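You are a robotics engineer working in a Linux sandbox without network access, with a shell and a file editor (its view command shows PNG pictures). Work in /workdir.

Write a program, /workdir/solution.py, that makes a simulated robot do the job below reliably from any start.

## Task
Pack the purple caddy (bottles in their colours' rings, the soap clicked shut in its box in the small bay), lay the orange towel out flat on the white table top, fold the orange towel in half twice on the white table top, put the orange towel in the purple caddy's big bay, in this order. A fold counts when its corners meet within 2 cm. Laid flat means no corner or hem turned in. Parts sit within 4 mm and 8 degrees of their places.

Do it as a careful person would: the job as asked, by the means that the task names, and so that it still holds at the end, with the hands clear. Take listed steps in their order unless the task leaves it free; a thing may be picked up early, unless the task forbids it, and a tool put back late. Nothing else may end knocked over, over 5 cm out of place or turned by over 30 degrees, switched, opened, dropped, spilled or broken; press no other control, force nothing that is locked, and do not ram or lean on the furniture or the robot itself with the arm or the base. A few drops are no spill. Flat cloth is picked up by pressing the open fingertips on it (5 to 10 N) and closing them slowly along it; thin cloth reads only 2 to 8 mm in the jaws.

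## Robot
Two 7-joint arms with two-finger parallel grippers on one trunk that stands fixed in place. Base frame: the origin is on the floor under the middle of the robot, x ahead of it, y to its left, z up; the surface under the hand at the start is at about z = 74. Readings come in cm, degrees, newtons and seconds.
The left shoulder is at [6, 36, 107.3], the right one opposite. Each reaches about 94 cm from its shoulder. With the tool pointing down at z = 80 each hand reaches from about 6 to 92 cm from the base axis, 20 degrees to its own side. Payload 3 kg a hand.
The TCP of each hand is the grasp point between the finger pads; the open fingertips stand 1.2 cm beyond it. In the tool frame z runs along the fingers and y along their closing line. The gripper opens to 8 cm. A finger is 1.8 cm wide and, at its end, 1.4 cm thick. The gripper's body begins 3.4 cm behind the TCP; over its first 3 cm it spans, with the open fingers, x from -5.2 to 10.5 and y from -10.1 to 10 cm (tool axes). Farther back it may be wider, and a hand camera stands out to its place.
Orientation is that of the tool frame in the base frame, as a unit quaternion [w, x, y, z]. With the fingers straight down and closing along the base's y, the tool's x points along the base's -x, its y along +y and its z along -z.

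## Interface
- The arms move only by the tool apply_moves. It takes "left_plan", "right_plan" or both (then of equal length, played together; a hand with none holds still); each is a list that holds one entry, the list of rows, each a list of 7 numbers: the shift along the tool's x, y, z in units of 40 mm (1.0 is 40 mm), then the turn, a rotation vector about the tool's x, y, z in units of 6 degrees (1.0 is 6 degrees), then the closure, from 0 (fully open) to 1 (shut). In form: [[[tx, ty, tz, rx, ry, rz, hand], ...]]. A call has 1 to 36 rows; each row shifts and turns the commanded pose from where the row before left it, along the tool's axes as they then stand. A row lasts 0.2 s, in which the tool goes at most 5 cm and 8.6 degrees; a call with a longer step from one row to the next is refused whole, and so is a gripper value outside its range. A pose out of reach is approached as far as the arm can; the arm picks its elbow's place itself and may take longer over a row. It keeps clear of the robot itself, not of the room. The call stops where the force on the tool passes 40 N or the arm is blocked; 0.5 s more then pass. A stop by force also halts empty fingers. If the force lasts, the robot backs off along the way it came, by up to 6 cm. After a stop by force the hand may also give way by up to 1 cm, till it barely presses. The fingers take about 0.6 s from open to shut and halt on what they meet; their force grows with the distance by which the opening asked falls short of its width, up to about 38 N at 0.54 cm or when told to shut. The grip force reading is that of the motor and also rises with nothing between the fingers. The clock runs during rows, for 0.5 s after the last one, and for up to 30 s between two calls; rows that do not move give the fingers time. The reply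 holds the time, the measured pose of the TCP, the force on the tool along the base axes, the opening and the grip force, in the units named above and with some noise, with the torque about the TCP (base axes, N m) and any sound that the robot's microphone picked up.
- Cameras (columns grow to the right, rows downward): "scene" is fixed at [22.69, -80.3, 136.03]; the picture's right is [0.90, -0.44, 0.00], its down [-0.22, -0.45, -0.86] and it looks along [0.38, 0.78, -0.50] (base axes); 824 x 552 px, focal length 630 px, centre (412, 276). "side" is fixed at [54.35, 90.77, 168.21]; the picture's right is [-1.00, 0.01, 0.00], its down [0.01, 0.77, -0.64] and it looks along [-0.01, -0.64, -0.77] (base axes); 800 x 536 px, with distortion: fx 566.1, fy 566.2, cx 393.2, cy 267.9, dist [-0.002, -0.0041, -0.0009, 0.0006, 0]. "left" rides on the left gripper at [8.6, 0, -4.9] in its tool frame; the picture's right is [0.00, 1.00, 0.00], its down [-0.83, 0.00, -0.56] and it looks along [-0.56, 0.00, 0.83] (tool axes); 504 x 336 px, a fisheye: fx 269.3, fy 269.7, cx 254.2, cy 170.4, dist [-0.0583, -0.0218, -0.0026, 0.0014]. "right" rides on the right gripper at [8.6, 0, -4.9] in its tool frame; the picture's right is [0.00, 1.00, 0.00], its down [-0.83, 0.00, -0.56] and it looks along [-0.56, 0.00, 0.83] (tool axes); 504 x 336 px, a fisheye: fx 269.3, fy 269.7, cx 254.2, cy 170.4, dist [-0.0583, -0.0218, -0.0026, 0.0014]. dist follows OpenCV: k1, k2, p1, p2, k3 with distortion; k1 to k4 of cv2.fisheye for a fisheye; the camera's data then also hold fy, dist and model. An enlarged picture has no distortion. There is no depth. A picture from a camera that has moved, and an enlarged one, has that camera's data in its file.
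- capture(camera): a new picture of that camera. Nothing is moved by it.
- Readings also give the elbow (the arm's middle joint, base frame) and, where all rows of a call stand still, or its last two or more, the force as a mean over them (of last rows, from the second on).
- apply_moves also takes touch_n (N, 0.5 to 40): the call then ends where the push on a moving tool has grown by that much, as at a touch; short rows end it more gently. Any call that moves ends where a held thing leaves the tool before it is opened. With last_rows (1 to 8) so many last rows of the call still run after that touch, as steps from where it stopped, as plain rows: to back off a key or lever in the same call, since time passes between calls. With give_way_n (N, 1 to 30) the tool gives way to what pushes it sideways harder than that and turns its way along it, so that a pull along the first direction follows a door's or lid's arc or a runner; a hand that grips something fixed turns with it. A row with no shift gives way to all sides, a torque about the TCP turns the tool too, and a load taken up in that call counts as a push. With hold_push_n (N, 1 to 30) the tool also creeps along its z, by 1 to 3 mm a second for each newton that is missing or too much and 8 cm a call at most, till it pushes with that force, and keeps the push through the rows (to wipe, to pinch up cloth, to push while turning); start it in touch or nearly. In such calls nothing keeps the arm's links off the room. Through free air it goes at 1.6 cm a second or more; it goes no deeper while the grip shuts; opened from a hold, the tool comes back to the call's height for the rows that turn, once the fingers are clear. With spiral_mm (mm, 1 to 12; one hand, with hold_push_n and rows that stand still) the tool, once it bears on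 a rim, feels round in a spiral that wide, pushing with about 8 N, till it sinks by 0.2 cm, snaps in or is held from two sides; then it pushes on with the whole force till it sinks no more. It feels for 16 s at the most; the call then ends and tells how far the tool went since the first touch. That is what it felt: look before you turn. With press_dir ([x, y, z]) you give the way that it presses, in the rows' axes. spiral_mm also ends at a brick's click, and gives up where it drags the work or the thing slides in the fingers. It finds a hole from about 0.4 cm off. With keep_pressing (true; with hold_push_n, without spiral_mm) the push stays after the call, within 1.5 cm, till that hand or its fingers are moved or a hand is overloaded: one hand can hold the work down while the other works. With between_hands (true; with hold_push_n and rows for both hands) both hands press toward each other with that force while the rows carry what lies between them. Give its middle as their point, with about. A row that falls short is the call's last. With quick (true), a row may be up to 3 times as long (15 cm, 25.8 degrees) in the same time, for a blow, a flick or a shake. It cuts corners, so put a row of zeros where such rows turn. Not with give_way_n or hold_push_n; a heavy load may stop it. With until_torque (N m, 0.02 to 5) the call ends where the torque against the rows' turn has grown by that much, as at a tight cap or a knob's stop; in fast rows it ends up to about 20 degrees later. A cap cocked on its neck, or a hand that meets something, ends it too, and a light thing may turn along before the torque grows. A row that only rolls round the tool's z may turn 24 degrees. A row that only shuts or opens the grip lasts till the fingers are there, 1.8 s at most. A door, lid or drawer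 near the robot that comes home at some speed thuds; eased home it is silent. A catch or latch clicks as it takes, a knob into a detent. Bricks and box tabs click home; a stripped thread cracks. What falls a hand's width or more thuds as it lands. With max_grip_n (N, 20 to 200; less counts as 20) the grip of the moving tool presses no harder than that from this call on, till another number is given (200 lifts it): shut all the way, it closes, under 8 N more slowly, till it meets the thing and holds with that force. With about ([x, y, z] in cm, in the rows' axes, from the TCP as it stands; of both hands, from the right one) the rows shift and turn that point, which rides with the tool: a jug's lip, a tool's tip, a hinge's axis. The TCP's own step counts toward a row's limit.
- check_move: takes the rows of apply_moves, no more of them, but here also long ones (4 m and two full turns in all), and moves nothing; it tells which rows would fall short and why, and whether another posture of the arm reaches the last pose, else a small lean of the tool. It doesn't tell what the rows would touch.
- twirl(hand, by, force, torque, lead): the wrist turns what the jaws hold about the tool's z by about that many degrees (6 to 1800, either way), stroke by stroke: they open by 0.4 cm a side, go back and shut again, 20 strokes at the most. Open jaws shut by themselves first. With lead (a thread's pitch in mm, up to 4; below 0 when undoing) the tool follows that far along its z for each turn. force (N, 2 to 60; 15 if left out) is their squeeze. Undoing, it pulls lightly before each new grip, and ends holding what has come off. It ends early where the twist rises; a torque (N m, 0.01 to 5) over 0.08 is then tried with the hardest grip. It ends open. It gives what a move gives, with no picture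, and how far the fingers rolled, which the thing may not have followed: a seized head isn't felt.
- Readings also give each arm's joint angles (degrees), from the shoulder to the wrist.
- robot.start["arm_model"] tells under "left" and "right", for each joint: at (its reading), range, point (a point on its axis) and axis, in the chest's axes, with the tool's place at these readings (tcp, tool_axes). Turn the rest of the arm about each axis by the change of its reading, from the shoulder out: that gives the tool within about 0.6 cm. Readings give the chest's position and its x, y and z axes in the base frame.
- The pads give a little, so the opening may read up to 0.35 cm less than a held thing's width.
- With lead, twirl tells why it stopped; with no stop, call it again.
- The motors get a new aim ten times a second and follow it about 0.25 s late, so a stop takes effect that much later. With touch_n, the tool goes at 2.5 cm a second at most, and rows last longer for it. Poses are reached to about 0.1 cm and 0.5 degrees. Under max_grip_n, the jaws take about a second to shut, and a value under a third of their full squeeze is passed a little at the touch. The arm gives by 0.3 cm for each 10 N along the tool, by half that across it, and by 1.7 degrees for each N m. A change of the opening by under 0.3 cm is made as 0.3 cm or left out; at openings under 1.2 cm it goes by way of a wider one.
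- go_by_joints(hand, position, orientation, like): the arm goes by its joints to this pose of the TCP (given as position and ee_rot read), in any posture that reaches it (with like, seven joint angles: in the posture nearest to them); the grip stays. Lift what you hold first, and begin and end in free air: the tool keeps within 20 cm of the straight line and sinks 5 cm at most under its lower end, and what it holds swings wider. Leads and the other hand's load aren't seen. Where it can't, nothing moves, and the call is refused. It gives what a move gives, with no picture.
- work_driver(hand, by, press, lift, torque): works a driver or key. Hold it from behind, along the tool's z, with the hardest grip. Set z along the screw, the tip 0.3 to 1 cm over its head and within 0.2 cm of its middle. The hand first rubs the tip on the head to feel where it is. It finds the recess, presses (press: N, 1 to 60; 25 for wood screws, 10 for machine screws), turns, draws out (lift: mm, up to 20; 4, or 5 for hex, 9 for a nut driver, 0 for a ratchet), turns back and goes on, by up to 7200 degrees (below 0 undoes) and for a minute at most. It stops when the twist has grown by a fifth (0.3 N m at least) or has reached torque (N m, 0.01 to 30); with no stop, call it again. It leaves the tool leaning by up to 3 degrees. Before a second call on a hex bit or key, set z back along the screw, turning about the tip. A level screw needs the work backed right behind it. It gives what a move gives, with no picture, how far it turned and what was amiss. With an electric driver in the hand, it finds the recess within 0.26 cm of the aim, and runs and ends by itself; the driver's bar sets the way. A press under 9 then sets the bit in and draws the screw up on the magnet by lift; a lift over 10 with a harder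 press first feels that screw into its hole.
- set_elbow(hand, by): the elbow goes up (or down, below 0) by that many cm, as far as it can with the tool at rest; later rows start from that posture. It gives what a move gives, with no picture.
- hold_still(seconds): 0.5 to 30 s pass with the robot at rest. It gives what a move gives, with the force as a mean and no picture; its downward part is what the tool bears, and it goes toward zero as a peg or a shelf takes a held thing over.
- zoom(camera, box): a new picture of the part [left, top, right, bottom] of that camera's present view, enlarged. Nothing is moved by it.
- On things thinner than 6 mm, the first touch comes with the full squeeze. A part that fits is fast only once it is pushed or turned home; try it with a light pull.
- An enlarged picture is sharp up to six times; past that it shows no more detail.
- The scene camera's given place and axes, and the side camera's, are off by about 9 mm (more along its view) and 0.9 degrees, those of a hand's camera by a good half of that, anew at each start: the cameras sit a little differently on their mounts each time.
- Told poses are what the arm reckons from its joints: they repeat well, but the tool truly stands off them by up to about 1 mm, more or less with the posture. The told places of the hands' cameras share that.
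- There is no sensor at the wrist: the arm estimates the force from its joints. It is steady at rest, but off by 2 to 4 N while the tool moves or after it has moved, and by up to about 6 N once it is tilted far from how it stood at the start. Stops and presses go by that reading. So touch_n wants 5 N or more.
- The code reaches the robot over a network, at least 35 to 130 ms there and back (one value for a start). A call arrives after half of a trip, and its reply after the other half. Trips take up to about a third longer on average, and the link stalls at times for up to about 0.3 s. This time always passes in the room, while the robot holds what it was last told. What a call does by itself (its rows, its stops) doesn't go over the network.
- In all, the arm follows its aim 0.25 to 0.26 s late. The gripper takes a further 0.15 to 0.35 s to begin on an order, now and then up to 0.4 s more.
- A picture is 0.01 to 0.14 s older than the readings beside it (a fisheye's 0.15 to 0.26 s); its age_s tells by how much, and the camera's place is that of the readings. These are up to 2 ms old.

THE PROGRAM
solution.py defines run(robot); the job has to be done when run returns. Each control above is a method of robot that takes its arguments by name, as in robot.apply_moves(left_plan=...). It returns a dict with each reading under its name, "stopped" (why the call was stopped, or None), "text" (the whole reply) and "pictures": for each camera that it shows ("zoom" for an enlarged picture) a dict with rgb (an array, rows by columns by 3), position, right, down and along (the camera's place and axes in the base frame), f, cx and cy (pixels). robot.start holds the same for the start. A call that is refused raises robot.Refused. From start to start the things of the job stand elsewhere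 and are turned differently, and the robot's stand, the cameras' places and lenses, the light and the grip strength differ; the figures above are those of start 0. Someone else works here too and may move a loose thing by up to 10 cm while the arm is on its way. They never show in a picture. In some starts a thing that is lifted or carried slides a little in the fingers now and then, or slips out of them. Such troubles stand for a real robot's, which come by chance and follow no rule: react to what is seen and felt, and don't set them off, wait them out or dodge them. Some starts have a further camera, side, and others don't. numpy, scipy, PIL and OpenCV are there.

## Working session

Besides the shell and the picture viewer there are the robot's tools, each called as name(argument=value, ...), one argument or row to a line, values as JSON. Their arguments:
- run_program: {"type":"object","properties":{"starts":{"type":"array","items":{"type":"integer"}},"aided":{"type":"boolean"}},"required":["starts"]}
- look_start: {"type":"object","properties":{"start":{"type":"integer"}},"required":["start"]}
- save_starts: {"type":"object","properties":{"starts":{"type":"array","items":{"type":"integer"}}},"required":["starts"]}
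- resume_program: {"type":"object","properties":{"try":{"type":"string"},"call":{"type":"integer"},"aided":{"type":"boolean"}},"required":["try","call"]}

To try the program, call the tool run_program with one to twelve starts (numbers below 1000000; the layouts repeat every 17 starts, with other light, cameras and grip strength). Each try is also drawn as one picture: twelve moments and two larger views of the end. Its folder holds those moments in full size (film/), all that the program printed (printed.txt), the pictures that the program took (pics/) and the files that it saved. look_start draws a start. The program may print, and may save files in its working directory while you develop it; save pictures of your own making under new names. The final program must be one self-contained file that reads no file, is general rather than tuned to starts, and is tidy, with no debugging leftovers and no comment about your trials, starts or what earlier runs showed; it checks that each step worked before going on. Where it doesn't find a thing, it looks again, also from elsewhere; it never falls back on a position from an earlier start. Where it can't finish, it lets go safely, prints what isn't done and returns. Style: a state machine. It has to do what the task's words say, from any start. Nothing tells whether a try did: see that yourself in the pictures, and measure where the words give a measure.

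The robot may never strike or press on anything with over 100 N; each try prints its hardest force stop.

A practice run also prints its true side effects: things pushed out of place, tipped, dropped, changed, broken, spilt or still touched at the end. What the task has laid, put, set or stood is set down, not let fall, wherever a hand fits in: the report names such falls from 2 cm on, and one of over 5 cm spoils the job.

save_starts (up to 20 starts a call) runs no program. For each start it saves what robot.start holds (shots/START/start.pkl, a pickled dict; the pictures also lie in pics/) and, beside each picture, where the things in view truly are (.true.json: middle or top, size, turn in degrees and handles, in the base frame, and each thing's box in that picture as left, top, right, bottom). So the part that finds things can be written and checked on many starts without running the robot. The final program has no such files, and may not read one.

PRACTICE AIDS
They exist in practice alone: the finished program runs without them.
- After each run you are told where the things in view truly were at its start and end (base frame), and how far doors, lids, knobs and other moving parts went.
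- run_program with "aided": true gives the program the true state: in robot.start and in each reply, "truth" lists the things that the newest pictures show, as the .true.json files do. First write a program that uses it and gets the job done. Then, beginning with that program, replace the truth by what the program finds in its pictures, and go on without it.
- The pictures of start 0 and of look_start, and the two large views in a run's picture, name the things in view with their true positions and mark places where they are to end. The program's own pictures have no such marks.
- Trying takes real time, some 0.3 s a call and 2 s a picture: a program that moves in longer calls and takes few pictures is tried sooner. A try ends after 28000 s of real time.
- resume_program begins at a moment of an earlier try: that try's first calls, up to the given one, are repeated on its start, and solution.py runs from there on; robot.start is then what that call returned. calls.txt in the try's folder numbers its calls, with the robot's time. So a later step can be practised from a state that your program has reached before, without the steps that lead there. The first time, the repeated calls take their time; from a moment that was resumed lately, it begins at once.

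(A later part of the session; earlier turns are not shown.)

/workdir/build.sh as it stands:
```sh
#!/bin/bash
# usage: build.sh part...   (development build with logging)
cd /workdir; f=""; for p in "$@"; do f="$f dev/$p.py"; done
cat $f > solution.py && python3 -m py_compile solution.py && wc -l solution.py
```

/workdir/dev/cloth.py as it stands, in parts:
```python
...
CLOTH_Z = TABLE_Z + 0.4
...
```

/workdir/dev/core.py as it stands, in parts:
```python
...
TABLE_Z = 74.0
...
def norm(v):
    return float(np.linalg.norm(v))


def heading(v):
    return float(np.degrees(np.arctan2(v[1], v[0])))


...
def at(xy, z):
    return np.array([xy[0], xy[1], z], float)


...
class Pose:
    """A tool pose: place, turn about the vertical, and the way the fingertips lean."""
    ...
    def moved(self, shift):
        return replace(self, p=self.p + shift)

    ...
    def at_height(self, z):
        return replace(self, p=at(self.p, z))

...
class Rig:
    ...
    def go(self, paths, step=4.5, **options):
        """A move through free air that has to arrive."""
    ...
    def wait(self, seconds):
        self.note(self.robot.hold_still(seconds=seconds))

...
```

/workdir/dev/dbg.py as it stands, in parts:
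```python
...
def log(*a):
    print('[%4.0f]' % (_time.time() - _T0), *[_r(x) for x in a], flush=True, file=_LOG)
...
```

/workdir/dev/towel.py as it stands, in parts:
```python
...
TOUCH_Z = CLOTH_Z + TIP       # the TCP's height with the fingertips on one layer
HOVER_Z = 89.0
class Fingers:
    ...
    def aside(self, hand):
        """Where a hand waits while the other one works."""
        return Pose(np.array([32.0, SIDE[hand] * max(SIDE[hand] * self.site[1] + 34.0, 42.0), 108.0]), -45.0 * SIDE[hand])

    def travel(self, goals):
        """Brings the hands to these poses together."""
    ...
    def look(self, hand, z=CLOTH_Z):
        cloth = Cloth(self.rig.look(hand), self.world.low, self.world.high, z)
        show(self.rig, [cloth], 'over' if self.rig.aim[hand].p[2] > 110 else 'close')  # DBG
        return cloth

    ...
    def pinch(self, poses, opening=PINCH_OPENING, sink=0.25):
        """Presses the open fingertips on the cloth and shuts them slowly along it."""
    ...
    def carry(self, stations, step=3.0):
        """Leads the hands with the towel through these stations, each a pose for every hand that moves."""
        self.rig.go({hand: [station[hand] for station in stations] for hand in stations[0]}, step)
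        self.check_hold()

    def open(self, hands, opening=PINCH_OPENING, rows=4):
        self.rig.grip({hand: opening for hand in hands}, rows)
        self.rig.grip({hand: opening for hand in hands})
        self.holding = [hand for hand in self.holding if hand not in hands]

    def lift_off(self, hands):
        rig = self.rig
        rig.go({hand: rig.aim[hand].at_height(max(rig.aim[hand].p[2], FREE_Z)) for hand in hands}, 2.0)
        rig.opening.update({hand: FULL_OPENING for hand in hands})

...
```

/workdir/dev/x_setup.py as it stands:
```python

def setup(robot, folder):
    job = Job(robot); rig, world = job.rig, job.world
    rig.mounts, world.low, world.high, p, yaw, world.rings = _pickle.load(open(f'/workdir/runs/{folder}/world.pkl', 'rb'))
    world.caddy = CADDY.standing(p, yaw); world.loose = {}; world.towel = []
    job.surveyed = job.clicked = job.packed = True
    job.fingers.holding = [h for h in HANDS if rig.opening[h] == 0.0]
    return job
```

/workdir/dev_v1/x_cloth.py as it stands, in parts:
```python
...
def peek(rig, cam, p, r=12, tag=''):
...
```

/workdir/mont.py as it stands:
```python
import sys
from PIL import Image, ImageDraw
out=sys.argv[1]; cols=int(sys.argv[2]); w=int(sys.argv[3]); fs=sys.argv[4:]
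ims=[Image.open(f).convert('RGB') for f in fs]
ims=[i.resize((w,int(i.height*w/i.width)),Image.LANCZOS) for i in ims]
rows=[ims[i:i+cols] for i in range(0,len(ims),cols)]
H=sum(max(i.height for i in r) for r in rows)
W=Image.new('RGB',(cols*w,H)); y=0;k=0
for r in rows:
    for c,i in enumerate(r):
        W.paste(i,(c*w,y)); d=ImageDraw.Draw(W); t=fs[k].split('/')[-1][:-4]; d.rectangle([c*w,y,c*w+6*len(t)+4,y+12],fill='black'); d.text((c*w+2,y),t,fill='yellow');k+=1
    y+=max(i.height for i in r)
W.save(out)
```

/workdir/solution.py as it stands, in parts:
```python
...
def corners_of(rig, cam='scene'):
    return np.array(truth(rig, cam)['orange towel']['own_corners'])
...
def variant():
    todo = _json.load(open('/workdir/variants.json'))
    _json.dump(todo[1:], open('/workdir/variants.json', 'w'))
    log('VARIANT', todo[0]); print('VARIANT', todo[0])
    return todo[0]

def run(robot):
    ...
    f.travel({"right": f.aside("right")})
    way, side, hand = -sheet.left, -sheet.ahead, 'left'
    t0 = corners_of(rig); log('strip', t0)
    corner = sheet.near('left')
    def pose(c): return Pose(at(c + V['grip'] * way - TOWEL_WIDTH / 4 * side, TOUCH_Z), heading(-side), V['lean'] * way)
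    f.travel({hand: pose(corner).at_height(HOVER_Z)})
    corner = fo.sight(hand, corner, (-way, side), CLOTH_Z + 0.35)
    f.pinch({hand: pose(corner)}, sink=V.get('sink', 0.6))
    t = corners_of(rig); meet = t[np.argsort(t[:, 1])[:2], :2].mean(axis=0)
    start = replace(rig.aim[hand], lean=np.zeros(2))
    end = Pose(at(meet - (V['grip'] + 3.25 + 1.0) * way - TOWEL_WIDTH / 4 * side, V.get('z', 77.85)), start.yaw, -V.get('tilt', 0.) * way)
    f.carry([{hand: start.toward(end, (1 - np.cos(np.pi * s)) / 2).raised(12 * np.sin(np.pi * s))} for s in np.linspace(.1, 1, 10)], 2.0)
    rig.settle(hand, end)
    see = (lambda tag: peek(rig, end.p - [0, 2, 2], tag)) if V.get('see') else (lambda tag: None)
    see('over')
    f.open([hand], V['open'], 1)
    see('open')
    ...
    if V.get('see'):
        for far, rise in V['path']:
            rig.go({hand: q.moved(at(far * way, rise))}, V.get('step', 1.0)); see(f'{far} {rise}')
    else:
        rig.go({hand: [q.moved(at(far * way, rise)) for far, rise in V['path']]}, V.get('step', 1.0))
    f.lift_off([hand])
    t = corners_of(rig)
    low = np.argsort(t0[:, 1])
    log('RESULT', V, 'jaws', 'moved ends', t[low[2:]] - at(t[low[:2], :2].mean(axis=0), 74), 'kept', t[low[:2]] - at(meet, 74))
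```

View /tmp/m.png

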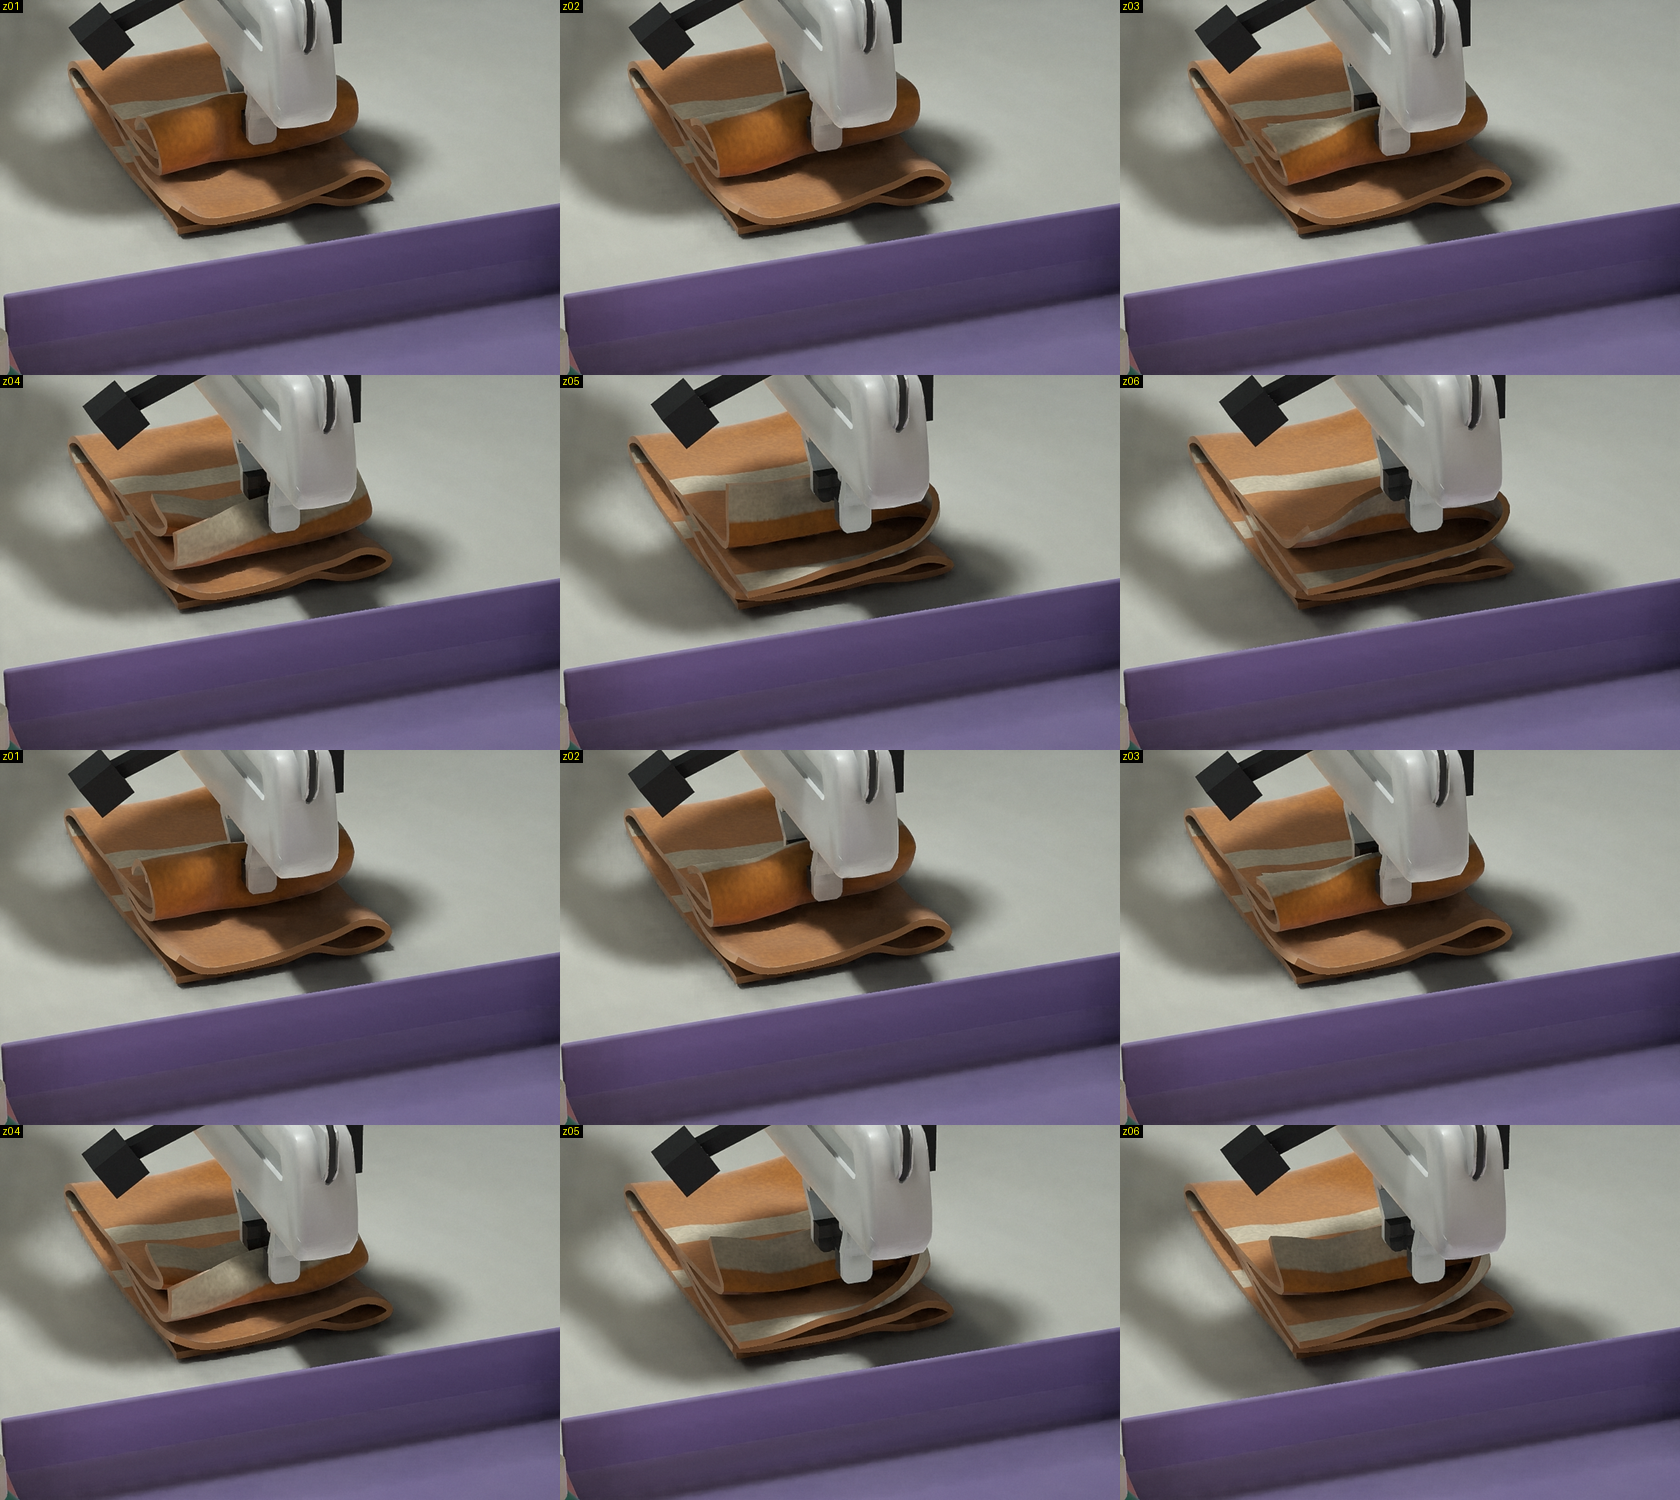

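```bash
cd /workdir; cp dev/x_fold.py dev/x_fold_hem.py; sed -n '1,/^def run/p' dev/x_fold.py | sed '$d' >> dev/x_setup.py; sed -i '1,/^def run/{/^def run/!d}' dev/x_fold_hem.py; cat > dev/x_fold.py <<'E'
def run(robot):
    V = variant()
    job = setup(robot, V.get('world', '041_start10')); rig, sp, f, fo = job.rig, job.spreading, job.fingers, job.folding
    sheet = f.look('left', CLOTH_Z + 0.5).sheet()
    f.travel({"right": f.aside("right")})
    hand, way = 'left', sheet.left * V.get('way', 1)
    t0 = corners_of(rig); log('strip', t0)
    centre = sheet.centre; centre = centre + (t0[:, :2].mean(axis=0) - centre) @ way * way
    pose = Pose(at(centre + V['off'] * way + V.get('across', 0.) * sheet.ahead, TOUCH_Z), heading(sheet.ahead))
    f.travel({hand: pose.at_height(HOVER_Z)})
    f.pinch({hand: pose}, V['open'], sink=V.get('sink', 0.25))
    see = (lambda tag, dz=3., size=18.: peek(rig, rig.aim[hand].p - [0, 4, dz], tag, size)) if V.get('see') else (lambda tag, *a: log(tag, rig.pose(hand).p, corners_of(rig)))
    see('pinched')
    def P(far, h): return {hand: pose.moved(at(far * way, 0)).at_height(TABLE_Z + h)}
    f.carry([P(0, 25.), P(-12, 24.)], 2.0); rig.wait(1.5)
    see('hung', 12., 22.)
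    f.carry([P(*a) for a in V['lay']], V.get('step', 2.0))
    see('laid')
    f.open([hand], V['release'], 1)
    q = rig.aim[hand]
    rig.go({hand: [q.moved(at(far * way, rise)) for far, rise in V['path']]}, 1.0)
    f.lift_off([hand])
    see('left', 15.)
    t = corners_of(rig); low = np.argsort(t0[:, 1])
    log('RESULT', V, t[low] - at(t[:, :2].mean(axis=0), 74), 'spread', max(norm(a[:2] - b[:2]) for a in t for b in t))
E
./build.sh core view things plan world hands survey packing cloth towel dbg job x_setup x_fold
echo '[{"off":0,"open":6.5,"see":1,"lay":[[2,15],[14,4.0]],"release":3,"path":[[3,1],[5,3]]}]' > variants.json
```

```text
2332 solution.py
```

resume_program(
  try="041_start10",
  call=309,
  aided=true,
)

```text
start 10: the program ran to its end; ended at 657 s after 26 calls; force stops 0; side effects: none; picture: runs/047_start10/film.png
truly, at the start (base frame, cm): soap box middle [36.3, 16.4, 75.8], turned 89.0 degrees; soap bar middle [48.9, 10.4, 75.7], turned -120.0 degrees; shampoo bottle middle [27.6, 19.6, 79.5], turned 165.0 degrees; rinse bottle middle [61.0, 9.2, 79.5], turned -73.0 degrees; soap box lid middle [33.1, 4.7, 75.3], turned -167.0 degrees; orange towel middle [50.8, -20.5, 76.6], its own corners [[43.9, -11.3, 74.8], [51.8, -19.5, 74.3], [60.9, -31.7, 74.3], [45.8, -13.0, 78.8]], 22% lying open; white table top top [58.5, -17.5, 74.0], turned -90.0 degrees; purple caddy's big bay top [51.4, -50.0, 74.5], turned -90.0 degrees; bath caddy middle [48.0, -50.0, 76.9], turned -90.0 degrees; floor fan vanes middle [58.8, 51.9, 99.0], turned to 0.0 degrees (shut 0.0, open 180.0)
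truly, at the end (base frame, cm): soap box middle [31.6, -43.8, 76.3], turned -90.0 degrees; shampoo bottle middle [31.7, -51.7, 80.0], turned 156.0 degrees; rinse bottle middle [31.5, -58.2, 80.0], turned -152.0 degrees; soap box lid middle [31.6, -43.8, 78.9], turned 90.0 degrees; orange towel middle [53.4, 0.4, 75.4], its own corners [[44.4, -3.7, 74.3], [47.9, -11.2, 74.4], [48.9, -12.1, 75.0], [50.2, -12.4, 76.2]], 28% lying open; white table top top [58.5, -17.5, 74.0], turned -90.0 degrees; purple caddy's big bay top [51.4, -50.0, 74.5], turned -90.0 degrees; bath caddy middle [48.0, -50.0, 76.9], turned -90.0 degrees; floor fan vanes middle [58.8, 51.9, 99.0], turned to 0.0 degrees (shut 0.0, open 180.0)
truly, parts that move: floor fan vanes turns from 0 (shut) to 180 (open) degrees: 0 at the start, 0 to 0 on the way, 0 at the end
VARIANT {'off': 0, 'open': 6.5, 'see': 1, 'lay': [[2, 15], [14, 4.0]], 'release': 3, 'path': [[3, 1], [5, 3]]}
```

```bash
cd /workdir; for r in 047; do sed -E 's/ J\[[^]]*\]//g; s/, /,/g' runs/${r}_start10/log.txt | cut -c1-270; done; python3 mont.py /tmp/m.png 2 700 runs/047_start10/z0*.png
```

```text
[   0] VARIANT {'off': 0,'open': 6.5,'see': 1,'lay': [[2,15],[14,4.0]],'release': 3,'path': [[3,1],[5,3]]}
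[   2]   cloth 1 share 0.49 whole True sides [13.39,45.98,13.77,45.25] gaps [0.44,0.41,0.35,0.6] corners [[48.08,-28.0],[61.47,-28.01],[60.44,17.96],[46.69,17.23]] TRUE [0.52,76.2,[[46.4,16.6,75.3],[47.3,18.0,74.3],[48.3,-27.6,74.4],[48.4,-28.0,76.1]]]
[   5] strip [[46.4,16.6,75.3],[47.3,18.0,74.3],[48.3,-27.6,74.4],[48.4,-28.0,76.1]]
[  12] pressed 634.5 l [54.23,-5.1,75.99] F[0.9,0.8,6.2] w6.51  None
[  24] pinched 639.6 l [54.17,-5.13,76.15] F[-0.3,0.4,1.4] w0.82  None
[  26] pinched [54.17,-5.13,76.15] [[46.4,13.8,75.5],[47.2,15.4,74.3],[48.2,-25.9,74.4],[48.3,-26.2,76.1]]
[  46] hung [54.43,-17.09,97.79] [[45.7,-14.3,78.5],[47.2,-17.6,75.0],[48.5,-19.0,74.9],[49.9,-20.3,75.6]]
[  58] laid [53.69,8.94,77.98] [[44.4,-3.7,74.3],[47.9,-11.2,74.4],[48.9,-12.1,75.0],[50.2,-12.3,76.2]]
[  68] left [53.54,13.98,92.96] [[44.4,-3.7,74.3],[47.9,-11.2,74.4],[48.9,-12.1,75.0],[50.2,-12.4,76.2]]
[  69] RESULT {'off': 0,'open': 6.5,'see': 1,'lay': [[2,15],[14,4.0]],'release': 3,'path': [[3,1],[5,3]]} [[2.35,-2.55,2.2],[1.05,-2.25,1.0],[-3.45,6.15,0.3],[0.05,-1.35,0.4]] spread 10.46
```

View /tmp/m.png

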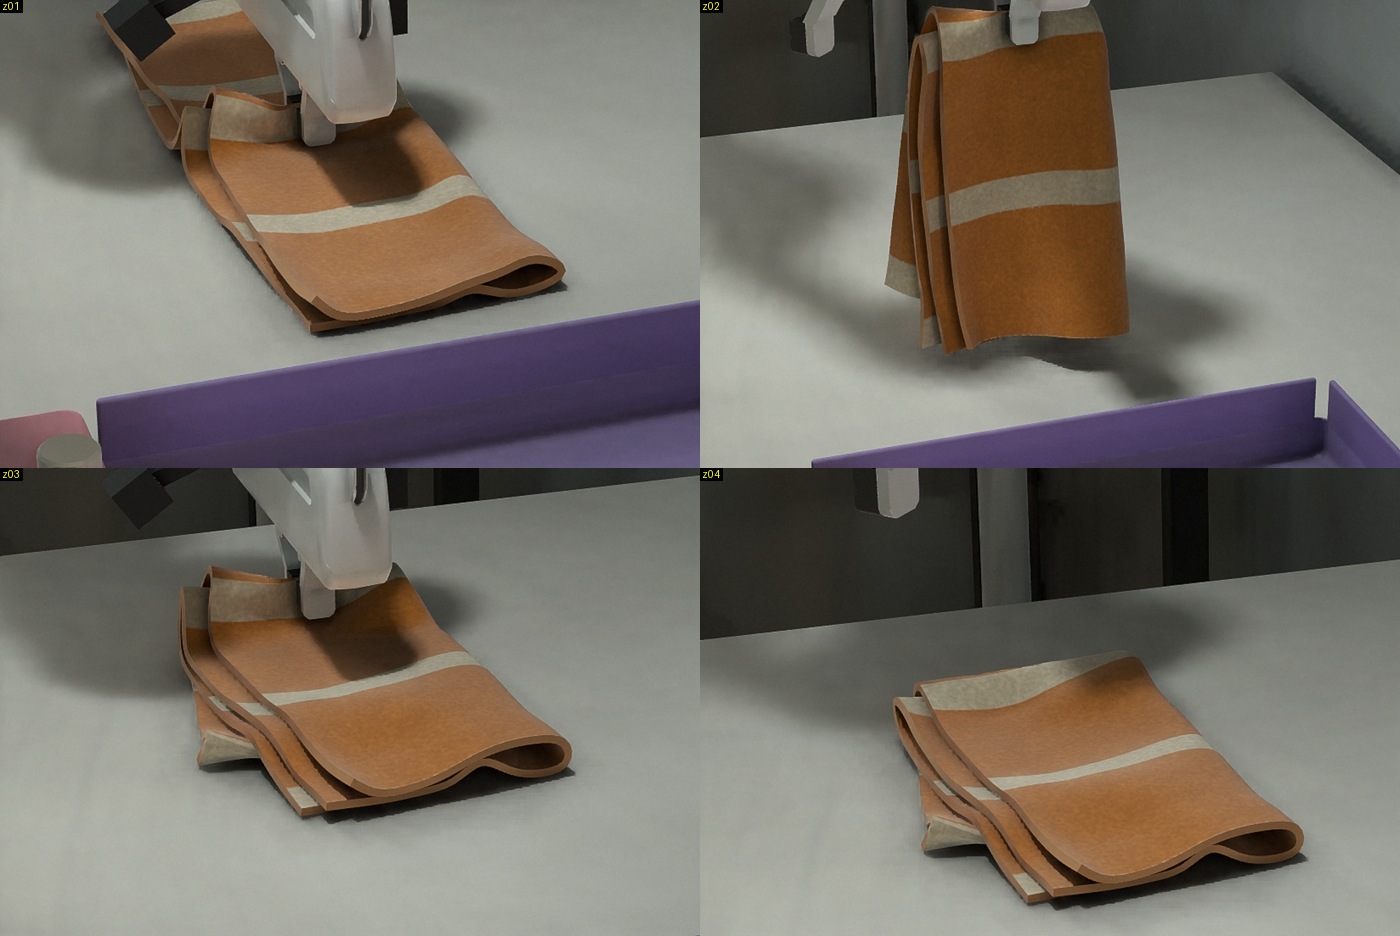

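```bash
cd /workdir; cp dev/x_fold.py dev/x_fold_mid.py; sed -i "s/    log('RESULT', V, 'jaws', 'moved ends'/    log('RESULT', V, 'jaws', jaws, 'moved ends'/; s/^    t = corners_of(rig); meet/    jaws = rig.width(hand); t = corners_of(rig); meet/" dev/x_fold_hem.py; sed -i "s/; print('VARIANT', todo\[0\])//" dev/x_setup.py
./build.sh core view things plan world hands survey packing cloth towel dbg job x_setup x_fold_hem
cat > variants.json <<'E'
[{"lean":3,"grip":1.3,"open":2.8,"path":[[3,0.5],[7,1.5]]},
{"lean":3,"grip":0.7,"open":2.8,"path":[[3,0.5],[7,1.5]]},
{"lean":3,"grip":1.3,"open":5,"path":[[4,0.5],[8,1.5]]},
{"lean":3,"grip":1.3,"tilt":25,"open":2.8,"path":[[3,1.5],[6,3]]},
{"lean":3,"grip":2.5,"tilt":25,"open":2.8,"path":[[3,1.5],[7,3]]},
{"lean":3,"grip":2.5,"open":2.8,"path":[[3,0.5],[8,1.5]],"step":0.4}]
E
```

```text
2338 solution.py
```

resume_program(
  try="041_start10",
  call=309,
  aided=true,
)

```text
start 10: the program ran to its end; ended at 655 s after 20 calls; force stops 0; side effects: none; picture: runs/048_start10/film.png
truly, at the start (base frame, cm): soap box middle [36.3, 16.4, 75.8], turned 89.0 degrees; soap bar middle [48.9, 10.4, 75.7], turned -120.0 degrees; shampoo bottle middle [27.6, 19.6, 79.5], turned 165.0 degrees; rinse bottle middle [61.0, 9.2, 79.5], turned -73.0 degrees; soap box lid middle [33.1, 4.7, 75.3], turned -167.0 degrees; orange towel middle [50.8, -20.5, 76.6], its own corners [[43.9, -11.3, 74.8], [51.8, -19.5, 74.3], [60.9, -31.7, 74.3], [45.8, -13.0, 78.8]], 22% lying open; white table top top [58.5, -17.5, 74.0], turned -90.0 degrees; purple caddy's big bay top [51.4, -50.0, 74.5], turned -90.0 degrees; bath caddy middle [48.0, -50.0, 76.9], turned -90.0 degrees; floor fan vanes middle [58.8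, 51.9, 99.0], turned to 0.0 degrees (shut 0.0, open 180.0)
truly, at the end (base frame, cm): soap box middle [31.6, -43.8, 76.3], turned -90.0 degrees; shampoo bottle middle [31.7, -51.7, 80.0], turned 156.0 degrees; rinse bottle middle [31.5, -58.2, 80.0], turned -152.0 degrees; soap box lid middle [31.6, -43.8, 78.9], turned 90.0 degrees; orange towel middle [54.5, -16.7, 75.2], its own corners [[48.8, -28.4, 75.3], [49.0, -27.5, 76.3], [48.2, -27.0, 74.3], [48.0, -27.3, 75.2]], 27% lying open; white table top top [58.5, -17.5, 74.0], turned -90.0 degrees; purple caddy's big bay top [51.4, -50.0, 74.5], turned -90.0 degrees; bath caddy middle [48.0, -50.0, 76.9], turned -90.0 degrees
truly, parts that move: floor fan vanes turns from 0 (shut) to 180 (open) degrees: 0 at the start, 0 to 0 on the way, 0 at the end
```

resume_program(
  try="041_start10",
  call=309,
  aided=true,
)

```text
start 10: the program ran to its end; ended at 655 s after 20 calls; force stops 0; side effects: none; picture: runs/049_start10/film.png
truly, at the start (base frame, cm): soap box middle [36.3, 16.4, 75.8], turned 89.0 degrees; soap bar middle [48.9, 10.4, 75.7], turned -120.0 degrees; shampoo bottle middle [27.6, 19.6, 79.5], turned 165.0 degrees; rinse bottle middle [61.0, 9.2, 79.5], turned -73.0 degrees; soap box lid middle [33.1, 4.7, 75.3], turned -167.0 degrees; orange towel middle [50.8, -20.5, 76.6], its own corners [[43.9, -11.3, 74.8], [51.8, -19.5, 74.3], [60.9, -31.7, 74.3], [45.8, -13.0, 78.8]], 22% lying open; white table top top [58.5, -17.5, 74.0], turned -90.0 degrees; purple caddy's big bay top [51.4, -50.0, 74.5], turned -90.0 degrees; bath caddy middle [48.0, -50.0, 76.9], turned -90.0 degrees; floor fan vanes middle [58.8, 51.9, 99.0], turned to 0.0 degrees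 (shut 0.0, open 180.0)
truly, at the end (base frame, cm): soap box middle [31.6, -43.8, 76.3], turned -90.0 degrees; shampoo bottle middle [31.7, -51.7, 80.0], turned 156.0 degrees; rinse bottle middle [31.5, -58.2, 80.0], turned -152.0 degrees; soap box lid middle [31.6, -43.8, 78.9], turned 90.0 degrees; orange towel middle [54.4, -17.2, 75.1], its own corners [[48.6, -30.6, 74.3], [48.7, -29.8, 75.2], [48.1, -25.6, 74.3], [47.8, -26.0, 75.1]], 28% lying open; white table top top [58.5, -17.5, 74.0], turned -90.0 degrees; purple caddy's big bay top [51.4, -50.0, 74.5], turned -90.0 degrees; bath caddy middle [48.0, -50.0, 76.9], turned -90.0 degrees
truly, parts that move: floor fan vanes turns from 0 (shut) to 180 (open) degrees: 0 at the start, 0 to 0 on the way, 0 at the end
```

resume_program(
  try="041_start10",
  call=309,
  aided=true,
)

```text
start 10: the program ran to its end; ended at 657 s after 21 calls; force stops 0; side effects: none; picture: runs/050_start10/film.png
truly, at the start (base frame, cm): soap box middle [36.3, 16.4, 75.8], turned 89.0 degrees; soap bar middle [48.9, 10.4, 75.7], turned -120.0 degrees; shampoo bottle middle [27.6, 19.6, 79.5], turned 165.0 degrees; rinse bottle middle [61.0, 9.2, 79.5], turned -73.0 degrees; soap box lid middle [33.1, 4.7, 75.3], turned -167.0 degrees; orange towel middle [50.8, -20.5, 76.6], its own corners [[43.9, -11.3, 74.8], [51.8, -19.5, 74.3], [60.9, -31.7, 74.3], [45.8, -13.0, 78.8]], 22% lying open; white table top top [58.5, -17.5, 74.0], turned -90.0 degrees; purple caddy's big bay top [51.4, -50.0, 74.5], turned -90.0 degrees; bath caddy middle [48.0, -50.0, 76.9], turned -90.0 degrees; floor fan vanes middle [58.8, 51.9, 99.0], turned to 0.0 degrees (shut 0.0, open 180.0)
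truly, at the end (base frame, cm): soap box middle [31.6, -43.8, 76.3], turned -90.0 degrees; shampoo bottle middle [31.7, -51.7, 80.0], turned 156.0 degrees; rinse bottle middle [31.5, -58.2, 80.0], turned -152.0 degrees; soap box lid middle [31.6, -43.8, 78.9], turned 90.0 degrees; orange towel middle [54.2, -13.9, 75.2], its own corners [[48.4, -25.2, 75.6], [48.5, -24.2, 76.3], [48.2, -24.9, 74.3], [47.9, -25.2, 75.1]], 26% lying open; white table top top [58.5, -17.5, 74.0], turned -90.0 degrees; purple caddy's big bay top [51.4, -50.0, 74.5], turned -90.0 degrees; bath caddy middle [48.0, -50.0, 76.9], turned -90.0 degrees
truly, parts that move: floor fan vanes turns from 0 (shut) to 180 (open) degrees: 0 at the start, 0 to 0 on the way, 0 at the end
```

resume_program(
  try="041_start10",
  call=309,
  aided=true,
)

```text
start 10: the program crashed; ended at 648 s after 15 calls; force stops 0; side effects: bc towel is still touched; picture: runs/051_start10/film.png
truly, at the start (base frame, cm): soap box middle [36.3, 16.4, 75.8], turned 89.0 degrees; soap bar middle [48.9, 10.4, 75.7], turned -120.0 degrees; shampoo bottle middle [27.6, 19.6, 79.5], turned 165.0 degrees; rinse bottle middle [61.0, 9.2, 79.5], turned -73.0 degrees; soap box lid middle [33.1, 4.7, 75.3], turned -167.0 degrees; orange towel middle [50.8, -20.5, 76.6], its own corners [[43.9, -11.3, 74.8], [51.8, -19.5, 74.3], [60.9, -31.7, 74.3], [45.8, -13.0, 78.8]], 22% lying open; white table top top [58.5, -17.5, 74.0], turned -90.0 degrees; purple caddy's big bay top [51.4, -50.0, 74.5], turned -90.0 degrees; bath caddy middle [48.0, -50.0, 76.9], turned -90.0 degrees; floor fan vanes middle [58.8, 51.9, 99.0], turned to 0.0 degrees (shut 0.0, open 180.0)
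truly, at the end (base frame, cm): soap box middle [31.6, -43.8, 76.3], turned -90.0 degrees; shampoo bottle middle [31.7, -51.7, 80.0], turned 156.0 degrees; rinse bottle middle [31.5, -58.2, 80.0], turned -152.0 degrees; soap box lid middle [31.6, -43.8, 78.9], turned 90.0 degrees; orange towel middle [54.3, -13.1, 75.8], its own corners [[50.6, -23.1, 79.6], [50.1, -14.5, 78.8], [48.2, -24.8, 74.4], [48.3, -25.0, 76.0]], 26% lying open; white table top top [58.5, -17.5, 74.0], turned -90.0 degrees; purple caddy's big bay top [51.4, -50.0, 74.5], turned -90.0 degrees; bath caddy middle [48.0, -50.0, 76.9], turned -90.0 degrees
truly, parts that move: floor fan vanes turns from 0 (shut) to 180 (open) degrees: 0 at the start, 0 to 0 on the way, 0 at the end
Traceback (most recent call last):
  File "solution.py", line 2323, in run
    f.carry([{hand: start.toward(end, (1 - np.cos(np.pi * s)) / 2).raised(12 * np.sin(np.pi * s))} for s in np.linspace(.1, 1, 10)], 2.0)
    ~~~~~~~^^^^^^^^^^^^^^^^^^^^^^^^^^^^^^^^^^^^^^^^^^^^^^^^^^^^^^^^^^^^^^^^^^^^^^^^^^^^^^^^^^^^^^^^^^^^^^^^^^^^^^^^^^^^^^^^^^^^^^^^^^^^^^
  File "solution.py", line 1742, in carry
    self.rig.go({hand: [station[hand] for station in stations] for hand in stations[0]}, step)
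    ~~~~~~~~~~~^^^^^^^^^^^^^^^^^^^^^^^^^^^^^^^^^^^^^^^^^^^^^^^^^^^^^^^^^^^^^^^^^^^^^^^^^^^^^^^
  File "solution.py", line 241, in go
    raise Setback(f"the {h} hand did not get to {np.round(goal.p, 1)}: {stopped}")
<run_path>.Setback: the left hand did not get to [ 55.  -19.4  77.8]: None
```

resume_program(
  try="041_start10",
  call=309,
  aided=true,
)

```text
start 10: the program crashed; ended at 653 s after 20 calls; force stops 0; side effects: bc towel is still touched; picture: runs/052_start10/film.png
truly, at the start (base frame, cm): soap box middle [36.3, 16.4, 75.8], turned 89.0 degrees; soap bar middle [48.9, 10.4, 75.7], turned -120.0 degrees; shampoo bottle middle [27.6, 19.6, 79.5], turned 165.0 degrees; rinse bottle middle [61.0, 9.2, 79.5], turned -73.0 degrees; soap box lid middle [33.1, 4.7, 75.3], turned -167.0 degrees; orange towel middle [50.8, -20.5, 76.6], its own corners [[43.9, -11.3, 74.8], [51.8, -19.5, 74.3], [60.9, -31.7, 74.3], [45.8, -13.0, 78.8]], 22% lying open; white table top top [58.5, -17.5, 74.0], turned -90.0 degrees; purple caddy's big bay top [51.4, -50.0, 74.5], turned -90.0 degrees; bath caddy middle [48.0, -50.0, 76.9], turned -90.0 degrees; floor fan vanes middle [58.8, 51.9, 99.0], turned to 0.0 degrees (shut 0.0, open 180.0)
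truly, at the end (base frame, cm): soap box middle [31.6, -43.8, 76.3], turned -90.0 degrees; shampoo bottle middle [31.7, -51.7, 80.0], turned 156.0 degrees; rinse bottle middle [31.5, -58.2, 80.0], turned -152.0 degrees; soap box lid middle [31.6, -43.8, 78.9], turned 90.0 degrees; orange towel middle [54.2, -13.5, 75.5], its own corners [[47.5, -17.9, 78.3], [48.4, -15.5, 76.7], [48.1, -25.1, 74.3], [48.1, -25.4, 75.9]], 26% lying open; white table top top [58.5, -17.5, 74.0], turned -90.0 degrees; purple caddy's big bay top [51.4, -50.0, 74.5], turned -90.0 degrees; bath caddy middle [48.0, -50.0, 76.9], turned -90.0 degrees
truly, parts that move: floor fan vanes turns from 0 (shut) to 180 (open) degrees: 0 at the start, 0 to 0 on the way, 0 at the end
Traceback (most recent call last):
  File "solution.py", line 2334, in run
    rig.go({hand: [q.moved(at(far * way, rise)) for far, rise in V['path']]}, V.get('step', 1.0))
    ~~~~~~^^^^^^^^^^^^^^^^^^^^^^^^^^^^^^^^^^^^^^^^^^^^^^^^^^^^^^^^^^^^^^^^^^^^^^^^^^^^^^^^^^^^^^^
  File "solution.py", line 241, in go
    raise Setback(f"the {h} hand did not get to {np.round(goal.p, 1)}: {stopped}")
<run_path>.Setback: the left hand did not get to [ 55.1 -25.4  80.8]: None
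```

resume_program(
  try="041_start10",
  call=309,
  aided=true,
)

```text
start 10: the program ran to its end; ended at 658 s after 21 calls; force stops 0; side effects: none; picture: runs/053_start10/film.png
truly, at the start (base frame, cm): soap box middle [36.3, 16.4, 75.8], turned 89.0 degrees; soap bar middle [48.9, 10.4, 75.7], turned -120.0 degrees; shampoo bottle middle [27.6, 19.6, 79.5], turned 165.0 degrees; rinse bottle middle [61.0, 9.2, 79.5], turned -73.0 degrees; soap box lid middle [33.1, 4.7, 75.3], turned -167.0 degrees; orange towel middle [50.8, -20.5, 76.6], its own corners [[43.9, -11.3, 74.8], [51.8, -19.5, 74.3], [60.9, -31.7, 74.3], [45.8, -13.0, 78.8]], 22% lying open; white table top top [58.5, -17.5, 74.0], turned -90.0 degrees; purple caddy's big bay top [51.4, -50.0, 74.5], turned -90.0 degrees; bath caddy middle [48.0, -50.0, 76.9], turned -90.0 degrees; floor fan vanes middle [58.8, 51.9, 99.0], turned to 0.0 degrees (shut 0.0, open 180.0)
truly, at the end (base frame, cm): soap box middle [31.6, -43.8, 76.3], turned -90.0 degrees; shampoo bottle middle [31.7, -51.7, 80.0], turned 156.0 degrees; rinse bottle middle [31.5, -58.2, 80.0], turned -152.0 degrees; soap box lid middle [31.6, -43.8, 78.9], turned 90.0 degrees; orange towel middle [54.2, -14.6, 75.2], its own corners [[48.4, -26.3, 75.4], [48.7, -25.1, 76.0], [48.2, -25.3, 74.3], [47.9, -25.7, 75.1]], 27% lying open; white table top top [58.5, -17.5, 74.0], turned -90.0 degrees; purple caddy's big bay top [51.4, -50.0, 74.5], turned -90.0 degrees; bath caddy middle [48.0, -50.0, 76.9], turned -90.0 degrees
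truly, parts that move: floor fan vanes turns from 0 (shut) to 180 (open) degrees: 0 at the start, 0 to 0 on the way, 0 at the end
```

```bash
cd /workdir; grep -h RESULT runs/04[89]*/log.txt runs/05*/log.txt | sed 's/, /,/g'
```

```text
[  59] RESULT {'lean': 3,'grip': 1.3,'open': 2.8,'path': [[3,0.5],[7,1.5]]} jaws 0.94 moved ends [[0.7,-1.25,1.3],[0.9,-0.35,2.3]] kept [[-0.2,-2.05,1.2],[0.0,-1.75,0.3]]
[  62] RESULT {'lean': 3,'grip': 0.7,'open': 2.8,'path': [[3,0.5],[7,1.5]]} jaws 0.9 moved ends [[0.65,-4.8,0.3],[0.75,-4.0,1.2]] kept [[-0.4,-0.8,1.1],[-0.1,-0.4,0.3]]
[  57] RESULT {'lean': 3,'grip': 1.3,'open': 5,'path': [[4,0.5],[8,1.5]]} jaws 0.9 moved ends [[0.35,-0.15,1.6],[0.45,0.85,2.3]] kept [[-0.25,0.1,1.1],[0.05,0.4,0.3]]
[  57] RESULT {'lean': 3,'grip': 2.5,'open': 2.8,'path': [[3,0.5],[8,1.5]],'step': 0.4} jaws 0.82 moved ends [[0.35,-0.8,1.4],[0.65,0.4,2.0]] kept [[-0.3,-0.3,1.1],[0.0,0.1,0.3]]
```

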